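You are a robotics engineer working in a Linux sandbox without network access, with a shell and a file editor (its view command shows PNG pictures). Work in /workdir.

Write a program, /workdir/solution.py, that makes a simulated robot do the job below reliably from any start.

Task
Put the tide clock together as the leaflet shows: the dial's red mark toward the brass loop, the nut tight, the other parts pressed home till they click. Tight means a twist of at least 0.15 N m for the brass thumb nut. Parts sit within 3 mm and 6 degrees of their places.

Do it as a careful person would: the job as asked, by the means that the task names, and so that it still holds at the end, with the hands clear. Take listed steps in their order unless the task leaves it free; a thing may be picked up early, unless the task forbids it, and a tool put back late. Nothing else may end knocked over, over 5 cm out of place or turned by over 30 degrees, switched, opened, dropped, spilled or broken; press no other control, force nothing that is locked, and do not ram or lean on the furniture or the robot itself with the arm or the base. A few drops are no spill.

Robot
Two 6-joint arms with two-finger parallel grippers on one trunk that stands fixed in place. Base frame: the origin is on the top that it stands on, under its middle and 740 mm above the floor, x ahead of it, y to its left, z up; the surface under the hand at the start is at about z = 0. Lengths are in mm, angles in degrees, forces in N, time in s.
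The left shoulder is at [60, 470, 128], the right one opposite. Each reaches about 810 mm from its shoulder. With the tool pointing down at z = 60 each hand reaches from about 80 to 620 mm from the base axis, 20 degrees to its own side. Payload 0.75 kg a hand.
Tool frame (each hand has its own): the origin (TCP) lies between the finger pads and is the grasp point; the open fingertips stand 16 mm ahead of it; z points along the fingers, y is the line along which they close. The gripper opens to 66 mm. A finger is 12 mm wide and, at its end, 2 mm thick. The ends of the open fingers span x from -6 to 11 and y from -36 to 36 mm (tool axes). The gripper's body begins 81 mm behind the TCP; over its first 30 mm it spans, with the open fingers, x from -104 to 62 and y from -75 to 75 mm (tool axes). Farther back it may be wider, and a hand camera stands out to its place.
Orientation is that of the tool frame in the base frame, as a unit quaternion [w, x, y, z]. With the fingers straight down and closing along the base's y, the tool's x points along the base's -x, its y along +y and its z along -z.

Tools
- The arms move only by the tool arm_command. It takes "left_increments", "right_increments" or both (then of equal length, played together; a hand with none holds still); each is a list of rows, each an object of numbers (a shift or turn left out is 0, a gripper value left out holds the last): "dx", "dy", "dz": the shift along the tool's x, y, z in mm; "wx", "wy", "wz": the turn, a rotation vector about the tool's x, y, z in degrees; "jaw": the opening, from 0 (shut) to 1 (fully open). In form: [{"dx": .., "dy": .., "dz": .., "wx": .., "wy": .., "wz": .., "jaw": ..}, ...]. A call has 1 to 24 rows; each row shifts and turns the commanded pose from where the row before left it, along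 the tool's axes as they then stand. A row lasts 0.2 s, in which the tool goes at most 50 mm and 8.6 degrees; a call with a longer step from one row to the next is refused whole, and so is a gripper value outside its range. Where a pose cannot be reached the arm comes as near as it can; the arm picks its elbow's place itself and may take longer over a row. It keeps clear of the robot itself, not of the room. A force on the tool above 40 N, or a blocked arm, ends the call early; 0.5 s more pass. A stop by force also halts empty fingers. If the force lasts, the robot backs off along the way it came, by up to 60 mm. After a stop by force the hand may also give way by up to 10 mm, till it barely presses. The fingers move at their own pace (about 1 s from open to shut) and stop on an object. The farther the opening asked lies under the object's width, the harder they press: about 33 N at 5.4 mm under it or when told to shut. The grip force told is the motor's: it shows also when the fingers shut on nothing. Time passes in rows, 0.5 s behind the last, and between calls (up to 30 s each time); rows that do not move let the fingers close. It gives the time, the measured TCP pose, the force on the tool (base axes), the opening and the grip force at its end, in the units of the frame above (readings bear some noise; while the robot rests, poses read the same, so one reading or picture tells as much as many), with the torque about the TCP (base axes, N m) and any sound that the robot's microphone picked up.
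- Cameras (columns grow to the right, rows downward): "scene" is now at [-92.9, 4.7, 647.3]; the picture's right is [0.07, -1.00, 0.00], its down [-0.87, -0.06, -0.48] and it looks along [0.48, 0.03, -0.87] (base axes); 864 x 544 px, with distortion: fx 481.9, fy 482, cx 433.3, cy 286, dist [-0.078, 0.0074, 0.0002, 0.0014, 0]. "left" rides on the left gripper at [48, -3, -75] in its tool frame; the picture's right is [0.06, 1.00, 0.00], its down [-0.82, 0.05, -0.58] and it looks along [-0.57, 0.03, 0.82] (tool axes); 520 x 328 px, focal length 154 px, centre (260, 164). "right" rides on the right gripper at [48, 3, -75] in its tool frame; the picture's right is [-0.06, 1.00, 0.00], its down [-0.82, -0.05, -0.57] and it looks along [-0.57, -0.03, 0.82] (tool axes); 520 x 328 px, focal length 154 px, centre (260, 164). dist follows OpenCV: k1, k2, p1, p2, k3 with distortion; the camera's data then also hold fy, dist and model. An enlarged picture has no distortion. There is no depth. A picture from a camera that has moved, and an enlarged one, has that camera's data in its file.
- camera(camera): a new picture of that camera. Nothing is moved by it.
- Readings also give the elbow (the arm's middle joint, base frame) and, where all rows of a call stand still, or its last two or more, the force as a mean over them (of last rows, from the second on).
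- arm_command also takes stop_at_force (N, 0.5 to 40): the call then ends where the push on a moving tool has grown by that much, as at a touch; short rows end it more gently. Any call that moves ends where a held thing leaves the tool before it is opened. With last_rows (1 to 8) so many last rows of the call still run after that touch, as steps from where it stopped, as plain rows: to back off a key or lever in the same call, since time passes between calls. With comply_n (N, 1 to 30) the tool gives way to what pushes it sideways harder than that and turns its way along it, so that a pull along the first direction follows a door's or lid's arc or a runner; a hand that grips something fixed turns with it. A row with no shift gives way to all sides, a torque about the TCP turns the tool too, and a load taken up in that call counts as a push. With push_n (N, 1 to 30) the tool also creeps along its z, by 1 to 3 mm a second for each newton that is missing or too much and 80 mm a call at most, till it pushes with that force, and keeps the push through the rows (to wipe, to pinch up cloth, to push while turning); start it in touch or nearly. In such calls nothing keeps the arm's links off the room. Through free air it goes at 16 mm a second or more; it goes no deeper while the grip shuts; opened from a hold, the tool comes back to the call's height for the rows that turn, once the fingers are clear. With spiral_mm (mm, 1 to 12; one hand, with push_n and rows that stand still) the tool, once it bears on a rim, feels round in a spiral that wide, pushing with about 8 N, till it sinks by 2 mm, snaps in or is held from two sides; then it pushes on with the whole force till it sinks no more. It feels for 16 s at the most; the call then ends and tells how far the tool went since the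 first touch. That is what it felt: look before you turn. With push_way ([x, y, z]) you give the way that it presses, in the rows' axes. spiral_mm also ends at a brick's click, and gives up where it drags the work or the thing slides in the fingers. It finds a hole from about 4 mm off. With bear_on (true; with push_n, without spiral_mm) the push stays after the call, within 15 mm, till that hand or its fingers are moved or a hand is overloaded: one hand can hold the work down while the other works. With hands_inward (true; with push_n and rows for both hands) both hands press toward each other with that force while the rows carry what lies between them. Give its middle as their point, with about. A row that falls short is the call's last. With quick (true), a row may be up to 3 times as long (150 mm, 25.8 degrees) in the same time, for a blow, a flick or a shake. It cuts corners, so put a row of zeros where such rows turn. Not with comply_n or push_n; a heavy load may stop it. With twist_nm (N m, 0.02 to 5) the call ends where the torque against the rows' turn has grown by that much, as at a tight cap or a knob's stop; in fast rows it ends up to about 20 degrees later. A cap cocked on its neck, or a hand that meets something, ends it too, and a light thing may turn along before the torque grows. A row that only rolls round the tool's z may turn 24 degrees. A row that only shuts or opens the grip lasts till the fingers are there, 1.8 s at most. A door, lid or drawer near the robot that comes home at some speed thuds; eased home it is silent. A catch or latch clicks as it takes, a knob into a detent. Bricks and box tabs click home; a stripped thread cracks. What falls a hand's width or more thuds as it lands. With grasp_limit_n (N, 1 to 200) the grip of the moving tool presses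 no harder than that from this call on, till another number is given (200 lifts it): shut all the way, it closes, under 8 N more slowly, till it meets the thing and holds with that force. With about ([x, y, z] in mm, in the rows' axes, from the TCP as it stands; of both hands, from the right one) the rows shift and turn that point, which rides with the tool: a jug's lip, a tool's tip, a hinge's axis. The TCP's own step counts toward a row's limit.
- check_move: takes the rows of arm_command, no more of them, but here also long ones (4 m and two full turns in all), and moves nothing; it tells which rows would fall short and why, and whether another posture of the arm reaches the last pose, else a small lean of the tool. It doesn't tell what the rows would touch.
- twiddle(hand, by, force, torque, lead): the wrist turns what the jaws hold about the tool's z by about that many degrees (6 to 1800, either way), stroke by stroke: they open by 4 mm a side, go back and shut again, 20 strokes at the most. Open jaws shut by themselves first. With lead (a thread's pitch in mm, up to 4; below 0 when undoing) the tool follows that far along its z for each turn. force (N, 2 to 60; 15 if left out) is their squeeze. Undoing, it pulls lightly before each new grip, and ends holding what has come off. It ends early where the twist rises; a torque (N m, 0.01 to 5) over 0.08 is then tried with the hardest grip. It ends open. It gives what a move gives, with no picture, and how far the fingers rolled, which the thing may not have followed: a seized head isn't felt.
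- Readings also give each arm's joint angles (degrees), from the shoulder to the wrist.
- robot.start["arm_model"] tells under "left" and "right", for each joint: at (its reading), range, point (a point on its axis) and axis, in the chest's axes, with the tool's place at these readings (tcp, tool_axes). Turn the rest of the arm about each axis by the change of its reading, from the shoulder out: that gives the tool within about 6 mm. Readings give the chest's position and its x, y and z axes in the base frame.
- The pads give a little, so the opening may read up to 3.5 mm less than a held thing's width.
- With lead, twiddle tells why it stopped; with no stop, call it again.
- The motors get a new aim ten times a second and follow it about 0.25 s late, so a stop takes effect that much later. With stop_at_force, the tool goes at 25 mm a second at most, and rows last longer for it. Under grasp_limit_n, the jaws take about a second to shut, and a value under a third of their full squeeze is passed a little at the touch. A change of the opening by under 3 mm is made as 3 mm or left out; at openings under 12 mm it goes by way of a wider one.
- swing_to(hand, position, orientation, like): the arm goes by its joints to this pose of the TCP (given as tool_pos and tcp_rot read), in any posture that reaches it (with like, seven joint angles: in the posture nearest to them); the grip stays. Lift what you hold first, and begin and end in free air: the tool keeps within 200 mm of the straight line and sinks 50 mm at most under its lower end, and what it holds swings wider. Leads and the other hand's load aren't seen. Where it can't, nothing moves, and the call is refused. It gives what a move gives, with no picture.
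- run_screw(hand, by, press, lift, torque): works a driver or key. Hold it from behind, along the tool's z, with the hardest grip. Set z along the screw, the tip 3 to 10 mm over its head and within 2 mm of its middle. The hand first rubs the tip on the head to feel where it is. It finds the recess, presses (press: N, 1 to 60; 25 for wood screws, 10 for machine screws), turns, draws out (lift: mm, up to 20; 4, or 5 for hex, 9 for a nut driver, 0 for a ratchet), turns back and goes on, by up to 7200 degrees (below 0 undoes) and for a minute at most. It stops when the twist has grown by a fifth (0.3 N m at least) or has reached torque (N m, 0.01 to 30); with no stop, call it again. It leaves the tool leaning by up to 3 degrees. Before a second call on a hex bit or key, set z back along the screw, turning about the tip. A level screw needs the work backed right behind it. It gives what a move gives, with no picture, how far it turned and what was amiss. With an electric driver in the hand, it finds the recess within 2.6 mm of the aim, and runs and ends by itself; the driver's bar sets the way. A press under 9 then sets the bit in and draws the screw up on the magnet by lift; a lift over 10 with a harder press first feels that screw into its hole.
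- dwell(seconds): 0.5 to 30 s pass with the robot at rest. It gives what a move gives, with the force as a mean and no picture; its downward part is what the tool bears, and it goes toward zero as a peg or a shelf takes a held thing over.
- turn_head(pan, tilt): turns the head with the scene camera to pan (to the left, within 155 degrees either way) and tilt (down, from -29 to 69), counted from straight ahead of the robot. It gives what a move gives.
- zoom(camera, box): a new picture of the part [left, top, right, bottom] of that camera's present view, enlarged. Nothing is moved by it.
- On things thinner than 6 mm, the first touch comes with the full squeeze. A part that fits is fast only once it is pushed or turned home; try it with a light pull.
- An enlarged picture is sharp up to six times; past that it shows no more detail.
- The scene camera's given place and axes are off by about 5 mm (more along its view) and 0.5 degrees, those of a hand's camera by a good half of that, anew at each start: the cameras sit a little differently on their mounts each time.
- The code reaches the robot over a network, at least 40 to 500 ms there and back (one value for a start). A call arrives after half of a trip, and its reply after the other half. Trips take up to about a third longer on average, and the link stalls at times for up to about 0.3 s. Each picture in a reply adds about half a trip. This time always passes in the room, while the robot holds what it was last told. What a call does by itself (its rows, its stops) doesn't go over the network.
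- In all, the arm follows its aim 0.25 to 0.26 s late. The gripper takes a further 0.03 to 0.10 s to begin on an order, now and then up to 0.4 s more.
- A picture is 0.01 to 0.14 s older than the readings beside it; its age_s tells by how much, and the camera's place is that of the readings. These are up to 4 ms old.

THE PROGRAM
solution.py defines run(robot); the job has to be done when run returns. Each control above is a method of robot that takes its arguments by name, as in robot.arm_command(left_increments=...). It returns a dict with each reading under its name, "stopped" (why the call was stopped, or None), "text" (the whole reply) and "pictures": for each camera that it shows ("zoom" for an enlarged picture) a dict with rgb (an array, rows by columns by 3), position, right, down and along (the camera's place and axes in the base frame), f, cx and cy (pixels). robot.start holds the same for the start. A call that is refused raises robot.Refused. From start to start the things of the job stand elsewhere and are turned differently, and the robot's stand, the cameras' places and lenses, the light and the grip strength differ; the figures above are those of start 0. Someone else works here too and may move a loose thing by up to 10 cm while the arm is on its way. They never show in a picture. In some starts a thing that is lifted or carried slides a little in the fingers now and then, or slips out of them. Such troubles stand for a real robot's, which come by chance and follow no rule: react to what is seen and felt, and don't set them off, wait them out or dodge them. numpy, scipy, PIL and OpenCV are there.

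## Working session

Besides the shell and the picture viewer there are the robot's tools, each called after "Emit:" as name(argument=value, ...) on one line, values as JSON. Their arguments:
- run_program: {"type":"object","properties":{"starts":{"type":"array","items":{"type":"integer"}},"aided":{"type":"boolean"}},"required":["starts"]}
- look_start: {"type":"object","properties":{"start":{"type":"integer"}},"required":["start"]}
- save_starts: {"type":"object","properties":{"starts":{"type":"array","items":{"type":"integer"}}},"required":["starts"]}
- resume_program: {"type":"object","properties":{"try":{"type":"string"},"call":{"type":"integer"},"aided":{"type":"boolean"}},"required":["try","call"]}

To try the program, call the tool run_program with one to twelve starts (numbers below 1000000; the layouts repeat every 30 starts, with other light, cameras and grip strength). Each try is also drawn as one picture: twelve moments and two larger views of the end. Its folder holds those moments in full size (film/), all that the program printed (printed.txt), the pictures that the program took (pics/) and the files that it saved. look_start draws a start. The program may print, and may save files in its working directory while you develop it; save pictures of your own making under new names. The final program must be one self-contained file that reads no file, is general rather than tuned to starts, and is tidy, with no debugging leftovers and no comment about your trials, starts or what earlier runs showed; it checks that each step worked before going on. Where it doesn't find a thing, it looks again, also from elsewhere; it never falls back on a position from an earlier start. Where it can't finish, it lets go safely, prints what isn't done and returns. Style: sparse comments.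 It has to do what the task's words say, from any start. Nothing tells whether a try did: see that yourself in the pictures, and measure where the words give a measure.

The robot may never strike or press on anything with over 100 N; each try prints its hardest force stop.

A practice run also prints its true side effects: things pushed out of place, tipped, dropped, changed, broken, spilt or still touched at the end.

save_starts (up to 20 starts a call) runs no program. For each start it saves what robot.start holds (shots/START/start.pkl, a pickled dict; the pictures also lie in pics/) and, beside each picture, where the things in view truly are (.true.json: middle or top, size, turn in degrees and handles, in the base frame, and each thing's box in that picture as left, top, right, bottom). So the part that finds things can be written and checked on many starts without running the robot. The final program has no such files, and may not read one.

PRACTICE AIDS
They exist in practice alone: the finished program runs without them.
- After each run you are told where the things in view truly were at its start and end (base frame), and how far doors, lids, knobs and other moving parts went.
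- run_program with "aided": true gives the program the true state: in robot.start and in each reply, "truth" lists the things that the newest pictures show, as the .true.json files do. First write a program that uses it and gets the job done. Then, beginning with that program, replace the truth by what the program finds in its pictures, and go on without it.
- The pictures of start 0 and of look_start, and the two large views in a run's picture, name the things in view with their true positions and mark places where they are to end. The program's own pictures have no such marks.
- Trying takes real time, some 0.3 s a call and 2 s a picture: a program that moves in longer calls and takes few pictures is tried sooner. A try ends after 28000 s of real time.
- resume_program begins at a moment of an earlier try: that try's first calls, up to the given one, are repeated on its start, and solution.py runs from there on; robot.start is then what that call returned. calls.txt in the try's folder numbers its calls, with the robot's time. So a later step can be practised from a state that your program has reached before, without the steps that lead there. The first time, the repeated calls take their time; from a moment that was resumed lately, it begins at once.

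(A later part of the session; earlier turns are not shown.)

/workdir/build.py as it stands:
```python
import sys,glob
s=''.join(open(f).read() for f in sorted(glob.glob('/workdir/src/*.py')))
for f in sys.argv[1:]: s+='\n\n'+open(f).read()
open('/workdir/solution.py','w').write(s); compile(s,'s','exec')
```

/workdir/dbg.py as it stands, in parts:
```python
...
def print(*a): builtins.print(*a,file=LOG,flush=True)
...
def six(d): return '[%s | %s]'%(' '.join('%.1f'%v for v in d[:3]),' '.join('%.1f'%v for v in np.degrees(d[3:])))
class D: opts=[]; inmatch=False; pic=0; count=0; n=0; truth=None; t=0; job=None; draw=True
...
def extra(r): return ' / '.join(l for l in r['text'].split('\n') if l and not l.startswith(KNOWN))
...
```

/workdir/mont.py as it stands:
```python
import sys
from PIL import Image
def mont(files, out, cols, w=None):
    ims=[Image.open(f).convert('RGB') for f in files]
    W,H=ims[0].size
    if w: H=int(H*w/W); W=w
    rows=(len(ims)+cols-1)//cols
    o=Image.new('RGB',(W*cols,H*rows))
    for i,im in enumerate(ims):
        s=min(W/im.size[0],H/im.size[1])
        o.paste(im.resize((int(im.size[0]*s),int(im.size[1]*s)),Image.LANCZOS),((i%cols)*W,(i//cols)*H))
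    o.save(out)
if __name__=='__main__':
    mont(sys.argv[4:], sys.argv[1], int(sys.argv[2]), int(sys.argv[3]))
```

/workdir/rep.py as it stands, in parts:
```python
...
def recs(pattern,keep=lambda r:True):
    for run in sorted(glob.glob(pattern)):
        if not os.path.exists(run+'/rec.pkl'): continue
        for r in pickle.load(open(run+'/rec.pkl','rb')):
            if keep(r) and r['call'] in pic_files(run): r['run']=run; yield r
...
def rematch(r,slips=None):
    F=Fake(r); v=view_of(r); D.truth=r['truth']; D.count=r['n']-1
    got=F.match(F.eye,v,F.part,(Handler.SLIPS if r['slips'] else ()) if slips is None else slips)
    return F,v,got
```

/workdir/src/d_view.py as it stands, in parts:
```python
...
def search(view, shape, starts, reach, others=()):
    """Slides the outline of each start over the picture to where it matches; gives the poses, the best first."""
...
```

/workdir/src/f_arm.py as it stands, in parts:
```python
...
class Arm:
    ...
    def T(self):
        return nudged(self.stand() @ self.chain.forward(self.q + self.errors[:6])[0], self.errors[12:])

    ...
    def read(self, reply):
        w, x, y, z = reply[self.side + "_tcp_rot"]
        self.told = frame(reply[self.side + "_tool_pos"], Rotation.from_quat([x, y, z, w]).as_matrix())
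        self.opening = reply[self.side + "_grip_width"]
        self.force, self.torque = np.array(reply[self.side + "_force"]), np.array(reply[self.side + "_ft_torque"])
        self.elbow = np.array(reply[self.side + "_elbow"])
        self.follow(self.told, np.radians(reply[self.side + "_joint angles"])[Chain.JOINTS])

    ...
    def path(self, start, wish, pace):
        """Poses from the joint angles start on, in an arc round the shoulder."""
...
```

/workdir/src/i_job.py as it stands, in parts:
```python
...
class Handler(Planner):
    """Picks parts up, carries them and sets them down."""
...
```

View /workdir/runs/036_start79/film.png

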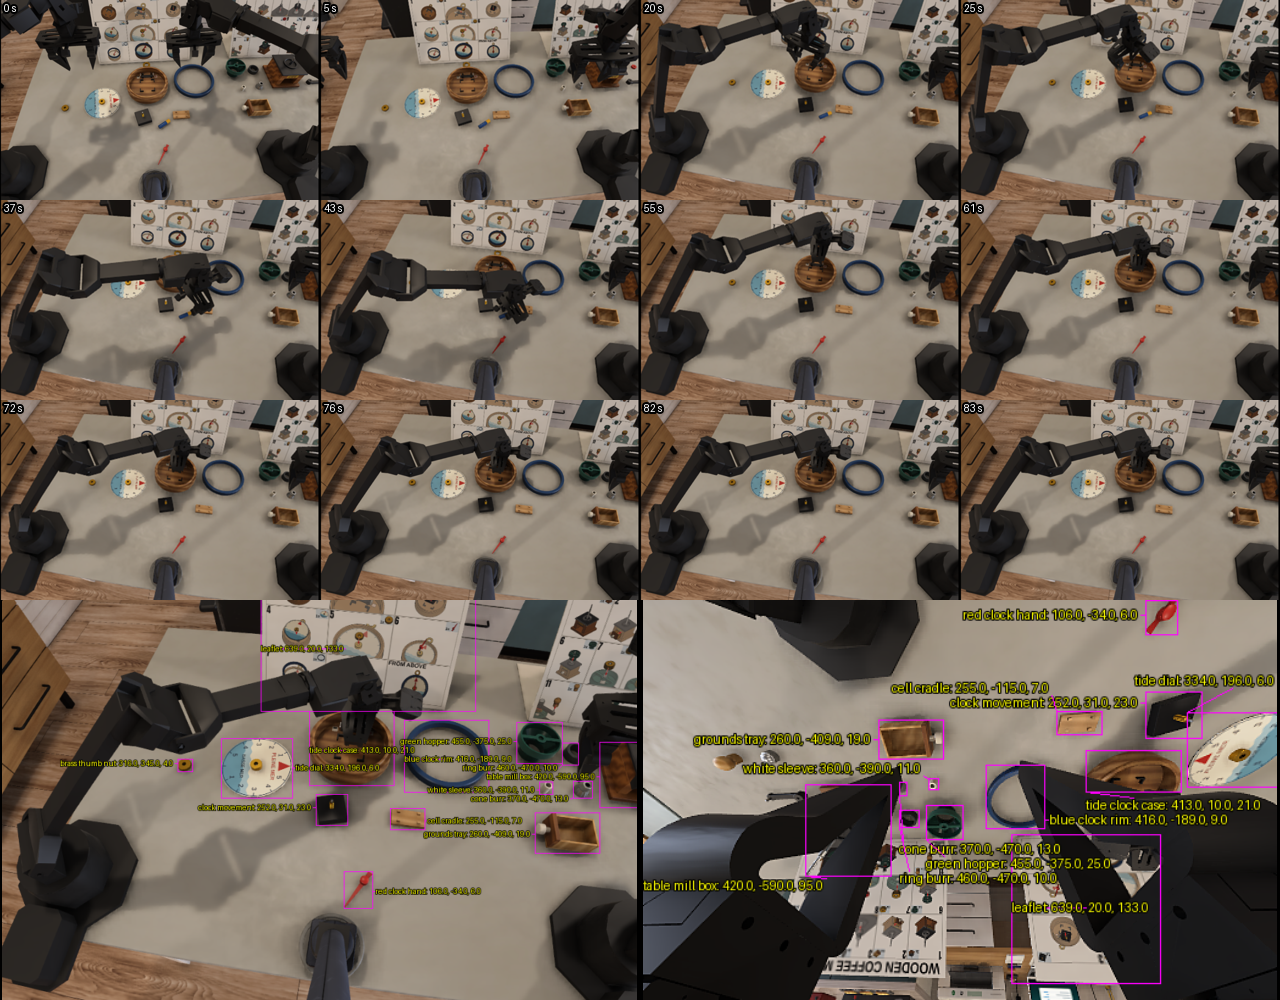

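```bash
cd /workdir && cat > e3.py <<'E'
def run(robot):
    def tell(tag):
        r=robot.camera(camera='left')
        for t in (r.get('truth') or []):
            if 'clock cell' in t['name']: builtins.print(tag,t['centre'],t['tilt'],t['foot_top_z'])
    tell('a')
    for k in range(5):
        r=robot.arm_command(left_increments=[dict(dz=2.0),dict(dz=0)]); builtins.print(r['left_force'],r['left_tool_pos'],extra(r)); tell(k)
    r=robot.arm_command(left_increments=[dict(dz=-9.0),dict(dz=-9.0),dict(dz=0)]); builtins.print(r['left_force'],r['left_tool_pos'],extra(r)); tell('back')
    robot.arm_command(left_increments=[dict(jaw=0.28)]); tell('c')
E
python3 build.py dbg.py e3.py
```

```text
(no output)
```

Emit:
resume_program(try="035_start79", call=64, aided=true)

```text
start 79: the program ran to its end; ended at 86 s after 15 calls; force stops 0; side effects: tide case is still touched; picture: runs/037_start79/film.png
truly, at the start (base frame, mm): tide clock case middle [413.0, 11.0, 21.0], turned -90.0 degrees; tide dial middle [334.0, 196.0, 6.0], turned -172.0 degrees; clock cell middle [220.0, -47.0, 7.0], turned -58.0 degrees; clock movement middle [252.0, 31.0, 23.0], turned 15.0 degrees; brass thumb nut middle [316.0, 345.0, 4.0], turned -49.0 degrees; red clock hand middle [106.0, -34.0, 6.0], turned 60.0 degrees; blue clock rim middle [416.0, -189.0, 9.0], turned -89.0 degrees; cell cradle middle [255.0, -115.0, 7.0], turned -90.0 degrees; white sleeve middle [360.0, -390.0, 11.0], turned -90.0 degrees; green hopper middle [455.0, -375.0, 25.0], turned -90.0 degrees; grounds tray middle [260.0, -409.0, 19.0], turned -180.0 degrees; leaflet middle [639.0, 20.0, 133.0], turned -90.0 degrees; cone burr middle [370.0, -470.0, 13.0], turned -90.0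 degrees; ring burr middle [460.0, -470.0, 10.0], turned -90.0 degrees
truly, at the end (base frame, mm): tide clock case middle [413.0, 10.0, 21.0], turned -90.0 degrees; tide dial middle [334.0, 196.0, 6.0], turned -172.0 degrees; clock cell middle [449.0, 10.0, 21.0], turned -90.0 degrees; clock movement middle [252.0, 31.0, 23.0], turned 15.0 degrees; brass thumb nut middle [316.0, 345.0, 4.0], turned -49.0 degrees; red clock hand middle [106.0, -34.0, 6.0], turned 60.0 degrees; blue clock rim middle [416.0, -189.0, 9.0], turned -89.0 degrees; leaflet middle [639.0, 20.0, 133.0], turned -90.0 degrees; cell cradle middle [255.0, -115.0, 7.0], turned -90.0 degrees; grounds tray middle [260.0, -409.0, 19.0], turned -180.0 degrees; white sleeve middle [360.0, -390.0, 11.0], turned -90.0 degrees; cone burr middle [370.0, -470.0, 13.0], turned -90.0 degrees; green hopper middle [455.0, -375.0, 25.0], turned -90.0 degrees; ring burr middle [460.0, -470.0, 10.0], turned -90.0 degrees; table mill box middle [420.0, -590.0, 95.0], turned -90.0 degrees
a [448.0, 10.0, 21.0] 17 [12.0, 30.0]
[-0.4, 1.1, 12.2] [444.3, -1.2, 33.6] 
0 [448.0, 10.0, 21.0] 17 [12.0, 30.0]
[-2.6, 3.6, 14.3] [444.3, -1.2, 33.5] 
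1 [448.0, 10.0, 21.0] 17 [12.0, 30.0]
[-4.3, 5.4, 16.8] [444.3, -1.2, 33.5] 
2 [448.0, 10.0, 21.0] 17 [12.0, 30.0]
[-6.5, 7.4, 18.5] [444.4, -1.3, 33.4] 
3 [449.0, 10.0, 21.0] 17 [12.0, 30.0]
[-6.5, 8.4, 18.7] [444.4, -1.3, 33.4] 
4 [449.0, 10.0, 21.0] 17 [12.0, 30.0]
[6.7, -7.3, 6.8] [444.4, -1.3, 33.5] 
back [449.0, 10.0, 21.0] 17 [12.0, 30.0]
c [449.0, 10.0, 21.0] 17 [12.0, 30.0]
```

```bash
cd /workdir && grep -n -B14 -m1 "can't be made out" runs/035_start68/log.txt | cut -c1-150; echo; grep -n -B12 -m1 "can't be made out" runs/035_start74/log.txt | cut -c1-150; sed -n '/dial: the case or the dial/,/===== dial 6/p' runs/035_start74/log.txt | grep -v "step\|CHECK" | cut -c1-150 | head -70
```

```text
116-    look 43 left case sup 0.91 mark 0.97 n 154 chi 1 [0.0 0.1 -0.1 | -0.0 0.0 -0.0] at [317.9 171.8  -0.1] -101.5 tilt 0  
117-    look 44 left movement sup 0.63 mark 0.68 n 91 chi 2 [-0.2 0.2 2.6 | 0.1 -5.7 0.6] at [317.5 173.1  20. ] 79.1 tilt 6 slip6 
118-    held True [0.3 0.2 -2.5 | -1.2 -5.5 -0.7] w 52.7
119-      step 118 l [1.3 -0.2 0.8 | -0.5 -0.6 0.3] z 19.8 F [-1.8  1.8 -0.6]
120-      step 119 l [0.7 0.0 0.6 | -0.2 -0.4 -0.1] z 19.6 F [-0.7  1.7  0. ]
121-      step 120 l [-0.5 0.3 0.8 | 0.0 -0.3 -0.1] z 19.8 F [-1.8  2.3 -1.3]
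122-      step 121 l [0.6 -0.3 0.7 | -0.2 -0.2 0.3] z 18.0 F [-1.9  3.2  0.7]
123-      step 122 l [0.9 -0.4 1.1 | -0.1 -0.3 0.1] z 16.6 F [-1.5  3.4  2.4]
124-      step 123 l [1.0 -0.4 2.4 | -0.1 -0.3 0.1] z 16.5 F [1.1 2.  8.7]
125-      step 124 l [0.9 -0.4 2.4 | 0.1 -0.1 0.1] z 16.4 F [-0.3  3.3  6.7]
126-      step 126 l [-0.7 0.3 -1.8 | 0.0 0.1 0.1] z 17.3 F [ 0.7  0.4 -2.2]
127-    look 45 left case sup 0.96 mark 0.91 n 154 chi 1 [0.0 -0.1 -0.2 | -0.0 -0.0 0.0] at [317.9 171.8  -0.2] -101.5 tilt 0  
128-    look 46 left movement sup 0.57 mark 0.43 n 92 chi 5 [-4.2 0.6 -0.6 | 0.9 6.4 -0.1] at [313.3 172.3  16.9] 78.6 tilt 7 slip6 BAD
129-    held False [0.0 0.0 0.0 | 0.0 0.0 0.0] w 52.7
130:movement: the case or the movement can't be made out

150-    look 47 left dial sup 0.97 mark 1.00 n 137 chi 1 [0.1 0.4 0.5 | -0.1 0.0 0.2] at [344.6 347.7  25.1] 17.7 tilt 0  
151-    held True [0.5 0.2 -0.3 | 0.1 -0.1 -0.2] w 23.0
152-  ## insert left dial call 148 t 228
153-  ## approach left dial call 148 t 228
154-    look 48 scene case sup 0.88 mark -1.00 n 77 chi 0 [-0.0 0.0 -0.0 | -0.0 -0.0 0.0] at [388.5  13.3  -0. ] -90.9 tilt 0  
155-    look 49 scene dial sup 0.00 mark -1.00 n 0 chi 0 [0.0 0.0 0.0 | 0.0 0.0 0.0] at [387.3  12.9  70.9] -90.9 tilt 1  BAD
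156-    look 50 left dial sup 0.94 mark 1.00 n 142 chi 65 [-0.1 0.1 -2.3 | 0.4 0.3 -2.9] at [387.3  13.   68.6] -93.7 tilt 1  BAD
157-    held False [0.0 0.0 0.0 | 0.0 0.0 0.0] w 23.0
158-    look 51 scene case sup 0.95 mark -1.00 n 60 chi 0 [-0.0 0.0 -0.0 | 0.0 -0.0 0.0] at [388.5  13.3  -0. ] -90.9 tilt 0  
159-    look 52 scene dial sup 0.00 mark -1.00 n 0 chi 0 [0.0 0.0 0.0 | 0.0 0.0 0.0] at [388.8  12.   63.5] -91.0 tilt 0  BAD
160-    look 53 left dial sup 0.99 mark 1.00 n 141 chi 40 [-0.1 0.1 -2.4 | 0.4 0.2 -2.9] at [388.8  12.1  61.1] -93.9 tilt 0  BAD
161-    held False [0.0 0.0 0.0 | 0.0 0.0 0.0] w 23.0
162:dial: the case or the dial can't be made out
dial: the case or the dial can't be made out
===== dial 2
  ## set_down left dial  call 157 t 243
    look 54 left dial sup 0.94 mark 1.00 n 142 chi 27 [-0.1 -0.0 -2.2 | -0.6 0.3 -2.9] at [150.5   1.2  66.5] 6.6 tilt 1  
    held True [-0.4 -0.0 1.9 | -0.1 -0.5 2.9] w 23.0
  ## locate case call 176 t 279
    look 55 scene case sup 0.91 mark 1.00 n 329 chi 0 [-0.0 -0.0 0.0 | 0.0 -0.0 -0.0] at [388.5  13.3  -0. ] -91.0 tilt 0  
    look 56 scene movement sup 0.56 mark 0.71 n 98 chi 1 [0.1 0.0 0.0 | -0.0 0.0 -0.0] at [388.8  13.4  11.4] 89.0 tilt 0  
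  ## locate dial call 177 t 279
    look 57 scene dial sup 0.99 mark 1.00 n 226 chi 0 [-0.1 -0.4 0.1 | -0.0 -0.0 -0.3] at [147.   -1.    0.1] 8.8 tilt 0  
  ## bring dial call 178 t 279
    plan dial [147.  -1.] -> [389.  14.] cost 1.9 left lean 10 10 twists [4, 124] span 562
  ## pick left dial  call 178 t 279
    look 58 left dial sup 1.00 mark 1.00 n 206 chi 1 [0.0 -0.1 -0.4 | -0.1 0.0 -0.0] at [147.1  -0.9  -0.4] 8.8 tilt 0  
    look 59 left dial sup 0.01 mark 0.00 n 184 chi 0 [-0.0 -0.0 0.0 | -0.0 0.0 -0.0] at [147.   -0.8  -0. ] 8.8 tilt 0  BAD
    look 60 left dial sup 0.05 mark 0.00 n 160 chi 15 [-16.3 -16.7 0.0 | 0.0 -0.0 -0.0] at [130.8 -17.5   0. ] 8.8 tilt 0  BAD
dial: the dial isn't where it was
===== dial 3
  ## locate dial call 188 t 299
  ## survey scene  dial call 189 t 299
    look 61 scene dial sup 1.00 mark 1.00 n 226 chi 1 [0.4 0.4 0.0 | 0.0 0.0 -1.5] at [123.4 -85.8   0. ] 8.8 tilt 0 probe 
    look 62 scene dial sup 1.00 mark 1.00 n 226 chi 0 [0.0 -0.0 0.0 | 0.0 -0.0 -0.0] at [123.4 -85.8   0. ] 8.8 tilt 0  
  ## locate case call 191 t 299
    look 63 scene case sup 0.91 mark 1.00 n 329 chi 0 [-0.0 -0.0 -0.0 | 0.0 -0.0 -0.0] at [388.5  13.6  -0. ] -90.9 tilt 0  
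    look 64 scene movement sup 0.56 mark 0.71 n 98 chi 1 [0.0 -0.0 0.0 | -0.0 -0.0 -0.0] at [388.8  13.6  11.4] 89.0 tilt 0  
  ## locate dial call 192 t 299
    look 65 scene dial sup 1.00 mark 1.00 n 226 chi 0 [-0.0 0.0 0.1 | -0.0 0.0 0.0] at [123.4 -85.8   0.1] 8.8 tilt 0  
  ## bring dial call 193 t 299
    plan dial [123. -86.] -> [389.  14.] cost 2.6 right lean 10 10 twists [-48, 39] span 579
  ## pick right dial  call 193 t 299
  ## gauge right call 193 t 299
    look 66 right rim sup 0.96 mark 0.96 n 157 chi 3 [6.3 1.6 -1.0 | -1.2 -0.1 0.4] at [ 415.6 -186.7   -1. ] 0.5 tilt 1  
    look 67 right rim sup 0.93 mark 0.93 n 160 chi 1 [-0.0 -0.3 0.2 | -0.0 0.2 0.3] at [ 410.4 -187.3    0.2] 0.3 tilt 0  
    look 68 right rim sup 0.95 mark 0.95 n 149 chi 2 [0.6 -0.4 0.2 | 0.0 -0.2 1.2] at [ 411.1 -187.4    0.2] 1.2 tilt 0  
    look 69 right dial sup 0.92 mark 1.00 n 201 chi 2 [0.7 -3.2 -0.7 | -0.1 -0.3 1.3] at [125.  -88.5  -0.7] 10.2 tilt 0  
    look 70 right dial sup 0.92 mark 1.00 n 171 chi 1 [-0.4 -0.2 0.1 | -0.0 -0.1 -0.0] at [124.4 -85.8   0.1] 9.0 tilt 0  
    grasp dial 22.1 [1.1 -0.2 -0.2 | -0.6 0.0 -0.1]
    >> 210 arm_command stopped in row 6 (right hand): the held thing left the tool; the commanded pose is now the measured one
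dial: stopped in row 6 (right hand): the held thing left the tool; the commanded pose is now the measured one
===== dial 4
  ## locate dial call 215 t 352
  ## survey scene  dial call 216 t 352
    look 71 scene dial sup 1.00 mark 1.00 n 226 chi 0 [-0.0 0.1 0.0 | 0.0 -0.0 -0.4] at [126.8 -88.6   0. ] 12.0 tilt 0 probe 
    look 72 scene dial sup 1.00 mark 1.00 n 226 chi 0 [-0.0 -0.0 0.0 | 0.0 -0.0 -0.0] at [126.8 -88.7   0. ] 12.0 tilt 0  
  ## locate case call 218 t 352
    look 73 scene case sup 0.91 mark 1.00 n 329 chi 0 [-0.0 -0.0 -0.0 | 0.0 -0.0 -0.0] at [389.4  15.1  -0. ] -90.7 tilt 0  
    look 74 scene movement sup 0.58 mark 0.75 n 98 chi 1 [0.0 -0.0 0.0 | -0.0 -0.0 -0.0] at [389.7  15.2  11.4] 89.3 tilt 0  
  ## locate dial call 219 t 352
    look 75 scene dial sup 1.00 mark 1.00 n 226 chi 0 [0.0 0.0 0.0 | -0.0 -0.0 0.0] at [126.8 -88.6   0.1] 12.0 tilt 0  
  ## bring dial call 220 t 352
    plan dial [127. -89.] -> [390.  15.] cost 2.7 right lean 10 10 twists [-55, 36] span 581
  ## pick right dial  call 220 t 352
    look 76 right dial sup 0.90 mark 1.00 n 209 chi 2 [-0.5 -0.4 -0.1 | -0.1 0.0 0.0] at [126.2 -89.   -0.1] 12.0 tilt 0  
    look 77 right dial sup 0.93 mark 1.00 n 168 chi 1 [0.2 0.2 -0.0 | 0.0 -0.0 0.0] at [127.  -88.5  -0. ] 12.0 tilt 0  
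    grasp dial 22.4 [0.2 0.1 0.3 | -1.0 0.5 0.3]
    look 78 right dial sup 0.93 mark 1.00 n 126 chi 0 [0.0 0.2 -0.2 | 0.2 0.3 -0.2] at [126.6 -91.   35.1] 12.0 tilt 0  
    held True [-0.1 -0.1 0.2 | -0.1 -0.3 0.2] w 22.4
  ## insert right dial call 237 t 386
  ## approach right dial call 237 t 386
    >> 240 arm_command stopped in row 13 (right hand): the held thing left the tool; the commanded pose is now the measured one
dial: stopped in row 13 (right hand): the held thing left the tool; the commanded pose is now the measured one
===== dial 5
  ## locate dial call 245 t 403
  ## survey scene  dial call 246 t 403
    look 79 scene dial sup 0.98 mark 1.00 n 226 chi 0 [0.0 0.0 0.5 | -2.0 -1.2 -0.5] at [249.  -14.9  21.2] -47.9 tilt 17 probe 
    look 80 scene dial sup 1.00 mark 1.00 n 226 chi 0 [0.1 -0.0 -0.1 | -0.0 -0.0 -0.0] at [249.1 -14.9  21.1] -47.9 tilt 17  
  ## locate case call 248 t 403
    look 81 scene case sup 0.90 mark 1.00 n 304 chi 0 [-0.0 -0.0 -0.0 | 0.0 0.0 -0.0] at [389.4  15.1  -0. ] -90.6 tilt 0  
    look 82 scene movement sup 0.57 mark 0.75 n 98 chi 1 [0.0 -0.0 0.0 | -0.0 -0.0 -0.0] at [389.7  15.2  11.4] 89.3 tilt 0  
  ## locate dial call 249 t 403
```

```bash
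cd /workdir && sed -n '92,116p' runs/035_start68/log.txt | cut -c1-150; python3 mont.py v/a.png 3 480 runs/035_start68/L0{38,40,42,44,46,47}.jpg
```

```text
      step 91 l [0.3 1.2 0.3 | 0.5 0.7 -0.5] z 21.1 F [ 0.4  0.1 -0.1]
      step 92 l [-0.4 0.3 0.3 | 0.1 1.0 0.2] z 21.0 F [-0.2 -0.6 -0.3]
    grasp movement 52.7 [0.1 -0.1 0.3 | -0.1 0.8 0.4]
    look 38 left movement sup 0.82 mark 0.50 n 92 chi 1 [0.3 0.3 0.1 | -0.3 -0.7 -0.2] at [229.7 404.9  27.8] 54.5 tilt 1  
    held True [-0.1 0.4 -0.0 | -0.2 -0.7 0.2] w 52.7
  ## insert left movement call 95 t 120
  ## approach left movement call 95 t 120
    look 39 left case sup 0.95 mark 1.00 n 204 chi 1 [0.0 0.3 0.2 | 0.1 0.1 -0.1] at [318.  172.    0.1] -101.6 tilt 0  
    look 40 left movement sup 0.68 mark 0.71 n 92 chi 2 [-0.1 0.1 0.3 | -0.3 0.3 0.1] at [315.1 173.3  71.1] 78.8 tilt 1  
    held True [0.2 0.0 -0.3 | 0.3 0.2 -0.1] w 52.7
    look 41 left case sup 0.89 mark 0.93 n 149 chi 0 [-0.2 -0.1 -0.0 | -0.0 0.0 0.1] at [317.8 171.7  -0. ] -101.5 tilt 0  
    look 42 left movement sup 0.61 mark 0.50 n 93 chi 4 [3.1 -0.7 -0.1 | -0.8 -1.4 -0.0] at [321.6 171.9  23.8] 78.3 tilt 2 slip2 
    held True [-3.2 -0.1 0.0 | 0.5 -1.5 0.0] w 52.7
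      step 104 l [-0.8 0.1 -0.3 | 0.0 0.2 0.0] z 20.1 F [-2.5  1.6 -1. ]
      step 105 l [1.1 -0.4 -0.2 | -0.0 -0.3 0.1] z 20.2 F [-0.4 -1.7 -0.8]
      step 106 l [-0.1 0.6 0.1 | 0.2 -0.0 0.1] z 20.5 F [-1.8  0.3 -1.3]
      step 107 l [0.7 -0.1 0.1 | -0.0 -0.2 0.1] z 20.5 F [-0.1  1.3 -0.1]
      step 108 l [0.3 -1.1 -0.1 | -0.2 -0.3 0.0] z 20.3 F [ 0.7 -0.1 -0.7]
      step 109 l [0.6 -0.2 0.3 | 0.1 -0.5 0.0] z 20.7 F [ 1.2  0.  -0.3]
      step 110 l [0.1 0.0 -0.7 | 0.5 -0.0 -0.1] z 17.5 F [-1.1  1.4 -0.1]
      step 111 l [0.2 -0.3 1.6 | 0.3 -0.0 0.0] z 16.6 F [-2.1  3.3  4.3]
      step 112 l [0.2 -0.4 2.4 | 0.3 -0.0 0.0] z 16.5 F [-2.   2.5  5.7]
      step 113 l [0.3 -0.4 2.5 | 0.3 -0.0 0.0] z 16.5 F [-1.6  2.2  3.8]
      step 115 l [-0.8 1.5 -1.8 | 0.3 0.2 -0.0] z 17.3 F [-0.2  0.6 -1.7]
    look 43 left case sup 0.91 mark 0.97 n 154 chi 1 [0.0 0.1 -0.1 | -0.0 0.0 -0.0] at [317.9 171.8  -0.1] -101.5 tilt 0  
```

View /workdir/v/a.png

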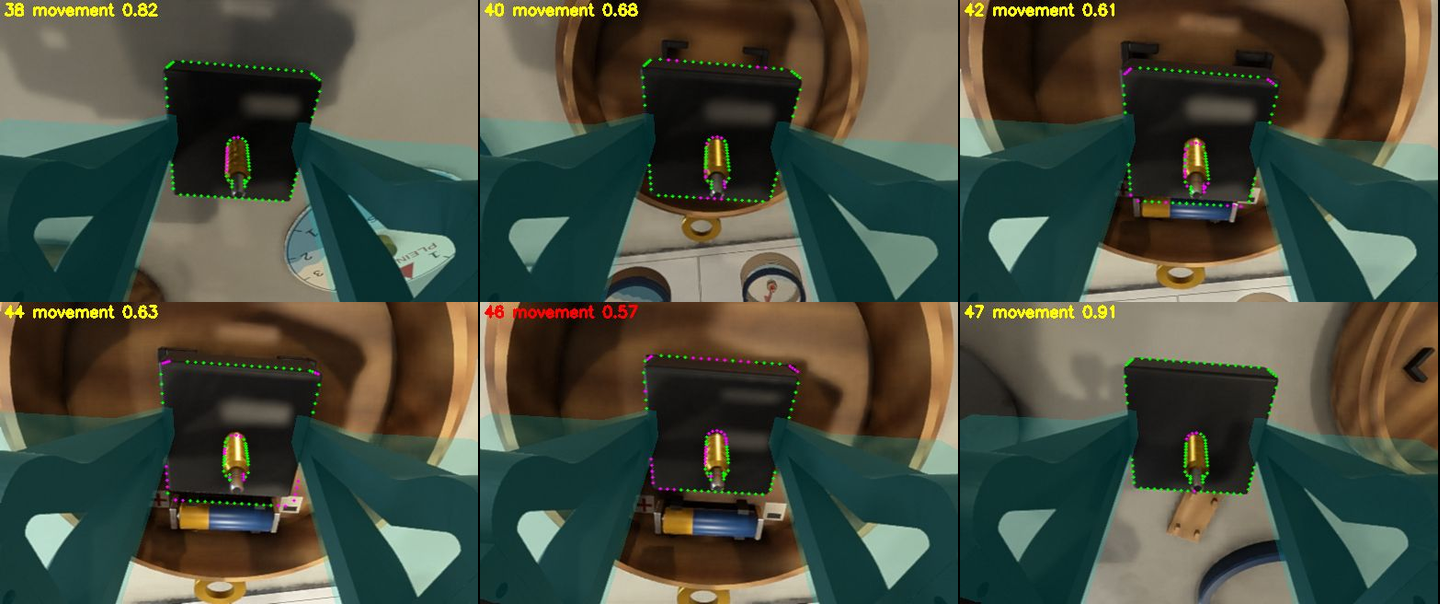

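```bash
cd /workdir && cat > t9.py <<'E'
exec(open('rep.py').read())
import builtins,re
def print(*a): pass
for run in sorted(glob.glob('runs/03[135]_start*')):
    f=run+'/log.txt' if os.path.exists(run+'/log.txt') else run+'/printed.txt'
    ns={int(l.split()[1]) for l in open(f) if l.strip().startswith('look') and re.search(r'slip\d',l)}
    if not ns: continue
    for r in recs(run,lambda r:r['slips'] and r['n'] in ns):
        F,v,got=rematch(r)
        o=D.opts; k=int(np.argmax([f.merit-2*(i>0)-(0 if i==0 else np.count_nonzero(Handler.SLIPS[i-1])) for i,f in enumerate(o)]))
        tr=r['truth']; t=''
        if tr: t='TRUEz %.0f tilt %d'%(tr[0]['foot_top_z'][0],tr[0]['tilt'])
        builtins.print(run[5:],r['n'],r['eye'],r['part'],'no-slip sup %.2f merit %.1f | slip%d sup %.2f merit %.1f'%(o[0].support,o[0].merit,k,o[k].support,o[k].merit),six(o[k].off),'z %.0f'%o[k].T[2,3],'ok' if got else 'BAD',t)
E
python3 t9.py; grep -n "merit" src/d_view.py; sed -n '/^def fit/,$p' src/d_view.py
```

```text
031_start0 36 left movement no-slip sup 0.68 merit 30.9 | slip0 sup 0.68 merit 30.9 [0.0 -0.0 -0.2 | -0.3 0.3 0.1] z 68 ok TRUEz 67 tilt 1
031_start1 147 right rim no-slip sup 0.59 merit 10.1 | slip1 sup 0.71 merit 17.9 [0.4 0.1 -2.8 | -0.0 -0.1 -0.3] z 83 ok TRUEz 84 tilt 1
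031_start1 151 right rim no-slip sup 0.60 merit 8.6 | slip6 sup 0.90 merit 22.5 [0.9 0.4 -3.1 | 0.8 -0.3 0.4] z 49 ok TRUEz 51 tilt 0
031_start4 133 left rim no-slip sup 0.74 merit 23.2 | slip6 sup 0.90 merit 33.3 [-0.2 0.1 -1.1 | 0.6 0.7 0.4] z 90 ok TRUEz 89 tilt 1
031_start4 136 scene rim no-slip sup 0.86 merit 71.7 | slip2 sup 0.90 merit 75.3 [0.1 -0.3 0.8 | -0.6 -0.6 0.6] z 52 ok TRUEz 50 tilt 1
031_start5 137 right rim no-slip sup 0.81 merit 29.2 | slip4 sup 0.89 merit 32.7 [0.0 0.3 -0.2 | 0.4 -0.3 -0.1] z 53 ok TRUEz 51 tilt 1
031_start9 31 left cell no-slip sup 0.58 merit 8.4 | slip6 sup 0.87 merit 28.8 [-0.1 0.6 -5.3 | -3.4 -4.0 0.2] z 76 ok TRUEz 67 tilt 5
031_start9 33 left cell no-slip sup 0.80 merit 23.8 | slip4 sup 0.82 merit 28.1 [0.1 -0.1 -0.6 | -1.3 -2.1 -0.7] z 38 ok TRUEz 30 tilt 3
031_start9 50 left movement no-slip sup 0.58 merit 1.4 | slip1 sup 0.66 merit 26.5 [-0.3 0.1 -4.7 | 0.1 -0.4 0.0] z 21 ok TRUEz 19 tilt 1
031_start9 52 left movement no-slip sup 0.47 merit 8.7 | slip6 sup 0.58 merit 19.8 [1.0 -0.3 -1.0 | -2.2 -9.6 0.6] z 19 ok TRUEz 13 tilt 6
031_start9 53 left movement no-slip sup 0.50 merit 2.4 | slip6 sup 0.93 merit 49.1 [1.1 -2.7 -7.8 | -4.9 -1.6 0.3] z 67 ok TRUEz 64 tilt 7
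031_start9 147 left rim no-slip sup 0.76 merit 17.7 | slip1 sup 0.85 merit 23.4 [0.8 -0.2 -2.6 | 0.1 -0.0 0.0] z 8 ok TRUEz 3 tilt 4
031_start9 151 left rim no-slip sup 0.73 merit 19.9 | slip1 sup 0.92 merit 27.0 [0.7 -0.3 -1.8 | 0.1 0.0 0.2] z 89 ok TRUEz 89 tilt 1
033_start30 170 right rim no-slip sup 0.67 merit 17.7 | slip6 sup 0.81 merit 24.7 [0.5 0.2 -1.2 | 0.7 -0.8 -0.2] z 82 ok TRUEz 80 tilt 1
033_start30 173 scene rim no-slip sup 0.85 merit 57.6 | slip1 sup 0.86 merit 61.4 [-0.7 -0.5 1.1 | -0.9 0.8 0.7] z 50 ok TRUEz 48 tilt 1
033_start32 38 left cell no-slip sup 0.76 merit 16.0 | slip3 sup 0.74 merit 20.5 [0.1 -0.0 -0.1 | -1.6 -2.7 -0.1] z 37 ok TRUEz 27 tilt 157
033_start32 184 right rim no-slip sup 0.69 merit 19.0 | slip1 sup 0.87 merit 28.6 [0.8 0.1 -2.3 | -0.2 -0.0 -0.1] z 14 ok TRUEz 10 tilt 4
033_start33 1810 left movement no-slip sup 0.86 merit 7.0 | slip6 sup 0.76 merit 37.7 [-2.1 2.6 -2.1 | 0.9 -0.4 -0.6] z 100 ok TRUEz 76 tilt 69
033_start33 1855 left dial no-slip sup 0.64 merit 21.1 | slip6 sup 0.93 merit 79.8 [0.1 0.3 -3.3 | 0.5 0.1 -2.5] z 64 ok TRUEz 63 tilt 1
033_start33 2050 left rim no-slip sup 0.56 merit 15.7 | slip6 sup 0.75 merit 24.0 [-0.1 0.4 -0.6 | 0.8 0.4 -0.9] z 82 ok TRUEz 82 tilt 0
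033_start33 2054 left rim no-slip sup 0.59 merit 13.3 | slip4 sup 0.71 merit 17.0 [0.3 -0.2 0.0 | -0.3 -0.8 0.3] z 49 ok TRUEz 47 tilt 1
033_start38 36 left cell no-slip sup 0.82 merit 26.3 | slip3 sup 0.87 merit 29.7 [-0.0 0.1 0.0 | 1.8 3.2 -0.5] z 39 ok TRUEz 28 tilt 29
033_start38 68 left movement no-slip sup 0.71 merit 19.2 | slip1 sup 0.82 merit 27.4 [2.5 -0.4 -2.8 | -0.7 -3.0 0.6] z 28 ok TRUEz 30 tilt 0
033_start38 365 left movement no-slip sup 0.38 merit 2.3 | slip1 sup 0.77 merit 31.6 [0.2 -0.1 -6.4 | -0.3 1.1 -0.1] z 65 ok TRUEz 64 tilt 1
033_start41 48 left movement no-slip sup 0.83 merit 33.3 | slip4 sup 0.84 merit 36.4 [-0.5 0.7 0.9 | 0.6 1.0 0.2] z 13 ok TRUEz 12 tilt 0
033_start41 135 right hand no-slip sup 0.87 merit 36.7 | slip4 sup 0.96 merit 41.7 [1.3 -0.6 2.6 | -8.4 -7.2 1.9] z 21 ok TRUEz 6 tilt 90
033_start41 175 right rim no-slip sup 0.70 merit 15.0 | slip5 sup 0.75 merit 20.3 [0.2 -0.3 -0.3 | -0.0 -0.0 -0.1] z 4 ok TRUEz -1 tilt 2
033_start41 179 right rim no-slip sup 0.67 merit 18.4 | slip6 sup 0.88 merit 27.1 [0.7 0.5 -1.6 | 1.2 -0.3 0.1] z 80 ok TRUEz 78 tilt 2
033_start41 183 right rim no-slip sup 0.63 merit 14.6 | slip6 sup 0.88 merit 24.9 [1.0 0.5 -1.2 | 1.3 -0.1 0.3] z 50 ok TRUEz 49 tilt 1
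033_start42 175 right rim no-slip sup 0.71 merit 20.8 | slip3 sup 0.81 merit 25.1 [0.1 -0.1 -0.8 | -0.6 -0.1 -0.1] z 4 ok TRUEz -2 tilt 3
033_start42 179 right rim no-slip sup 0.77 merit 28.7 | slip6 sup 0.92 merit 37.4 [0.7 0.6 -2.1 | 0.9 -0.4 -0.5] z 73 ok TRUEz 69 tilt 2
033_start44 199 right rim no-slip sup 0.75 merit 29.3 | slip6 sup 0.96 merit 36.3 [0.4 0.5 -0.9 | 0.7 -0.3 -0.8] z 79 ok TRUEz 72 tilt 4
033_start44 203 right rim no-slip sup 0.76 merit 25.2 | slip6 sup 0.92 merit 36.5 [0.4 0.4 -0.6 | 0.6 -0.3 -0.6] z 47 ok TRUEz 47 tilt 1
033_start45 96 left nut no-slip sup 0.83 merit 35.7 | slip5 sup 0.90 merit 41.8 [0.3 -0.4 -0.4 | -1.6 -2.3 3.1] z 23 ok TRUEz 23 tilt 0
033_start46 194 right rim no-slip sup 0.82 merit 26.8 | slip6 sup 0.97 merit 34.2 [0.5 0.2 -1.5 | 0.7 -0.7 -0.7] z 14 ok TRUEz 7 tilt 5
033_start47 135 right hand no-slip sup 0.74 merit 20.5 | slip1 sup 0.71 merit 26.3 [-0.4 0.1 1.3 | 0.6 -0.2 0.1] z 69 ok TRUEz 67 tilt 0
033_start47 192 right rim no-slip sup 0.71 merit 23.1 | slip6 sup 0.87 merit 30.1 [0.5 0.4 -1.3 | 0.8 -0.6 0.4] z 26 ok TRUEz 7 tilt 11
033_start47 196 right rim no-slip sup 0.70 merit 24.8 | slip6 sup 0.87 merit 32.2 [-0.2 0.3 -0.7 | 0.6 -0.5 -0.7] z 82 ok TRUEz 79 tilt 2
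033_start48 139 left movement no-slip sup 0.41 merit 5.3 | slip1 sup 0.74 merit 31.8 [0.2 0.4 -8.6 | 1.4 -0.8 0.0] z 63 ok TRUEz 62 tilt 1
033_start48 165 left movement no-slip sup 0.73 merit 20.6 | slip6 sup 0.86 merit 35.9 [0.6 0.3 -1.2 | 3.3 -1.0 1.3] z 71 ok TRUEz 68 tilt 4
033_start48 252 left hand no-slip sup 0.23 merit -7.1 | slip5 sup 0.80 merit 19.6 [0.1 0.3 -0.5 | -0.6 -0.2 -13.0] z 72 ok TRUEz 71 tilt 1
035_start60 129 right rim no-slip sup 0.74 merit 18.7 | slip3 sup 0.84 merit 21.7 [0.4 -0.2 -1.0 | -0.6 0.0 -0.3] z 18 ok 
035_start60 133 right rim no-slip sup 0.84 merit 17.7 | slip3 sup 0.84 merit 23.3 [0.1 -0.1 -1.1 | -0.7 -0.1 -0.1] z 78 ok 
035_start62 114 left hand no-slip sup 0.80 merit 2.3 | slip5 sup 0.77 merit 29.8 [0.1 0.1 0.1 | -0.1 -0.3 -4.8] z 75 ok 
035_start62 117 left hand no-slip sup 0.84 merit 15.8 | slip5 sup 0.86 merit 32.1 [0.1 0.0 0.0 | -0.5 -0.3 -3.5] z 65 ok 
035_start62 132 right rim no-slip sup 0.71 merit 17.5 | slip1 sup 0.86 merit 25.9 [0.2 0.5 -1.9 | -0.3 0.0 0.1] z 15 ok 
035_start62 136 right rim no-slip sup 0.71 merit 14.7 | slip3 sup 0.87 merit 25.6 [0.3 -0.0 -1.1 | -0.6 -0.0 -0.2] z 80 ok 
035_start62 140 right rim no-slip sup 0.69 merit 13.8 | slip1 sup 0.87 merit 25.4 [1.2 0.3 -2.0 | -0.2 0.0 -0.5] z 47 ok 
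035_start65 26 right cell no-slip sup 0.78 merit 22.9 | slip4 sup 0.81 merit 26.8 [0.1 -0.1 0.2 | -0.7 -0.2 -0.4] z 38 ok 
035_start65 133 right rim no-slip sup 0.77 merit 29.5 | slip6 sup 0.93 merit 36.7 [-0.1 0.4 -0.6 | 0.6 -0.2 -1.1] z 49 ok 
035_start68 42 left movement no-slip sup 0.53 merit 15.1 | slip2 sup 0.61 merit 22.8 [3.1 -0.7 -0.1 | -0.8 -1.4 -0.0] z 24 ok 
035_start68 44 left movement no-slip sup 0.47 merit 11.1 | slip6 sup 0.63 merit 20.2 [-0.2 0.2 2.6 | 0.1 -5.7 0.6] z 20 ok 
035_start68 46 left movement no-slip sup 0.49 merit 13.6 | slip0 sup 0.49 merit 13.6 [-0.0 0.1 -0.1 | 0.2 -0.1 -0.3] z 17 BAD 
035_start68 47 left movement no-slip sup 0.55 merit 14.2 | slip6 sup 0.91 merit 43.3 [-1.4 3.0 -1.9 | 7.3 2.9 -0.4] z 69 ok 
035_start68 52 left movement no-slip sup 0.76 merit 38.1 | slip1 sup 0.83 merit 42.3 [-0.1 0.3 -0.2 | 0.4 -0.1 -0.2] z 25 ok 
035_start68 54 left movement no-slip sup 0.43 merit 7.3 | slip1 sup 0.70 merit 27.9 [-0.5 -0.1 -3.7 | 0.0 1.4 0.0] z 69 ok 
035_start68 58 left movement no-slip sup 0.44 merit 6.0 | slip1 sup 0.57 merit 17.6 [0.2 0.1 -3.7 | 0.0 -0.8 0.0] z 15 ok 
035_start68 166 left rim no-slip sup 0.76 merit 22.3 | slip6 sup 0.81 merit 33.4 [0.4 -0.4 -1.4 | -0.8 -0.3 0.0] z 16 ok 
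035_start68 174 left rim no-slip sup 0.64 merit 21.2 | slip6 sup 0.84 merit 33.5 [0.1 -0.3 -0.1 | -0.5 -0.3 -0.6] z 49 ok 
035_start71 57 left dial no-slip sup 0.59 merit 17.7 | slip1 sup 0.94 merit 76.1 [-0.0 0.2 -3.9 | 0.2 -0.0 -1.1] z 68 ok 
035_start71 136 right rim no-slip sup 0.75 merit 18.7 | slip6 sup 0.96 merit 25.8 [0.7 0.4 -1.4 | 1.1 -0.5 0.3] z 83 ok 
035_start72 39 left movement no-slip sup 0.56 merit 12.3 | slip1 sup 0.74 merit 29.8 [-0.2 -0.3 -3.7 | -0.8 -0.5 0.2] z 69 ok 
035_start72 107 left hand no-slip sup 0.75 merit -20.8 | slip5 sup 0.80 merit 30.7 [0.0 0.1 -0.2 | -0.4 -0.0 -6.6] z 73 ok 
035_start72 125 right rim no-slip sup 0.76 merit 20.7 | slip3 sup 0.85 merit 25.6 [0.1 -0.3 -1.3 | -0.8 -0.2 -0.0] z 19 ok 
035_start72 133 right rim no-slip sup 0.77 merit 20.0 | slip3 sup 0.86 merit 24.1 [0.3 -0.5 -1.1 | -0.6 -0.2 -0.1] z 4 ok 
035_start72 145 right rim no-slip sup 0.78 merit 26.4 | slip1 sup 0.81 merit 29.5 [0.1 0.2 -0.5 | -0.0 0.0 -0.1] z 74 ok 
035_start74 103 left dial no-slip sup 0.80 merit 34.9 | slip6 sup 0.94 merit 77.5 [0.1 0.2 -2.5 | 0.6 -0.8 3.4] z 30 ok 
035_start74 172 right rim no-slip sup 0.62 merit 17.8 | slip6 sup 0.91 merit 27.3 [-0.2 0.4 -1.5 | 1.2 -0.2 -0.4] z 15 ok 
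035_start74 176 right rim no-slip sup 0.68 merit 16.7 | slip6 sup 0.84 merit 24.2 [0.6 0.4 -1.2 | 1.1 -0.4 0.4] z 83 ok 
035_start74 180 right rim no-slip sup 0.78 merit 26.0 | slip6 sup 0.94 merit 34.7 [-0.1 0.5 -0.8 | 0.9 -0.2 -0.7] z 44 ok 
035_start76 28 right cell no-slip sup 0.75 merit 17.0 | slip4 sup 0.73 merit 22.1 [-0.3 -0.2 -0.2 | -0.1 3.6 -0.9] z 80 ok 
035_start76 136 right rim no-slip sup 0.77 merit 18.3 | slip3 sup 0.85 merit 23.1 [-0.2 0.1 -1.0 | -0.4 0.2 0.1] z 78 ok 
035_start76 140 right rim no-slip sup 0.75 merit 17.7 | slip6 sup 0.94 merit 28.7 [0.4 0.3 -0.9 | 0.6 -0.7 -0.8] z 47 ok 
035_start77 1175 left movement no-slip sup 0.84 merit 39.8 | slip5 sup 0.88 merit 43.5 [-0.2 -0.0 0.1 | -0.1 -0.2 -0.1] z 73 ok 
035_start77 1271 scene rim no-slip sup 0.84 merit 57.2 | slip1 sup 0.84 merit 67.5 [-1.0 -0.2 -9.1 | -2.2 0.3 0.6] z 41 ok 
035_start77 1272 right rim no-slip sup 0.82 merit 28.6 | slip6 sup 0.96 merit 37.0 [0.9 0.6 -1.4 | 0.9 -0.4 -0.6] z 40 ok 
035_start78 136 right rim no-slip sup 0.74 merit 16.5 | slip3 sup 0.77 merit 19.8 [0.1 -0.2 -0.8 | -0.6 0.1 -0.1] z 18 ok 
035_start78 140 right rim no-slip sup 0.76 merit 14.5 | slip3 sup 0.82 merit 22.6 [0.1 -0.1 -1.2 | -0.7 0.0 -0.1] z 80 ok 
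101:        self.merit = np.sum(1 / (1 + np.square(misses) / 4) - 0.3)
def fit(view, shape, T, prior, cov, others=(), radii=(3, 2, 1.4, 1, 0.6)):
    """Draws a shape onto the edges in the view, starting at T; cov says how well prior is known.

    The first unknown is how far blur has swollen the outline, the other six are the nudge.
    """
    stiff = np.eye(7)
    stiff[1:, 1:] = np.linalg.inv(cov + np.diag(spread(0.01, 0.01, 0.01, 0.01) ** 2))
    for radius in radii:
        P, uv, normal, kind = view.outline(shape, T, others)
        if len(P) < 8:
            return Fit(T)
        px = view.scale(T[:3, 3])
        r, noise = max(radius * px, 2.0), np.hypot(0.35, 0.07 * px)
        d, worth = view.edges(uv, normal, kind, r)
        J, d = np.c_[np.ones(len(P)), view.jacobian(P, normal, T[:3, 3]) / noise], d / noise
        step = np.zeros(7)
        for width in (0.6, 0.45, 0.3, 0.3):
            w = min(0.5, 40 / len(d)) * worth / (1 + ((d - J @ step) / max(width * r / noise, 1.5)) ** 2) ** 2
            step = np.linalg.solve(J.T @ (w[:, None] * J) + stiff, J.T @ (w * d) + stiff @ np.r_[0, offset(prior, T)])
        T = nudged(T, step[1:])
    left = d - J @ step
    Q, R = np.linalg.qr(np.vstack([np.sqrt(w)[:, None] * J, stiff[0]]))
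    values = Q.T @ np.r_[np.sqrt(w) * left, -step[0]]
    return Fit(T, R[1:, 1:], values[1:], kind, np.where(worth > 0.15, left, np.inf))
```

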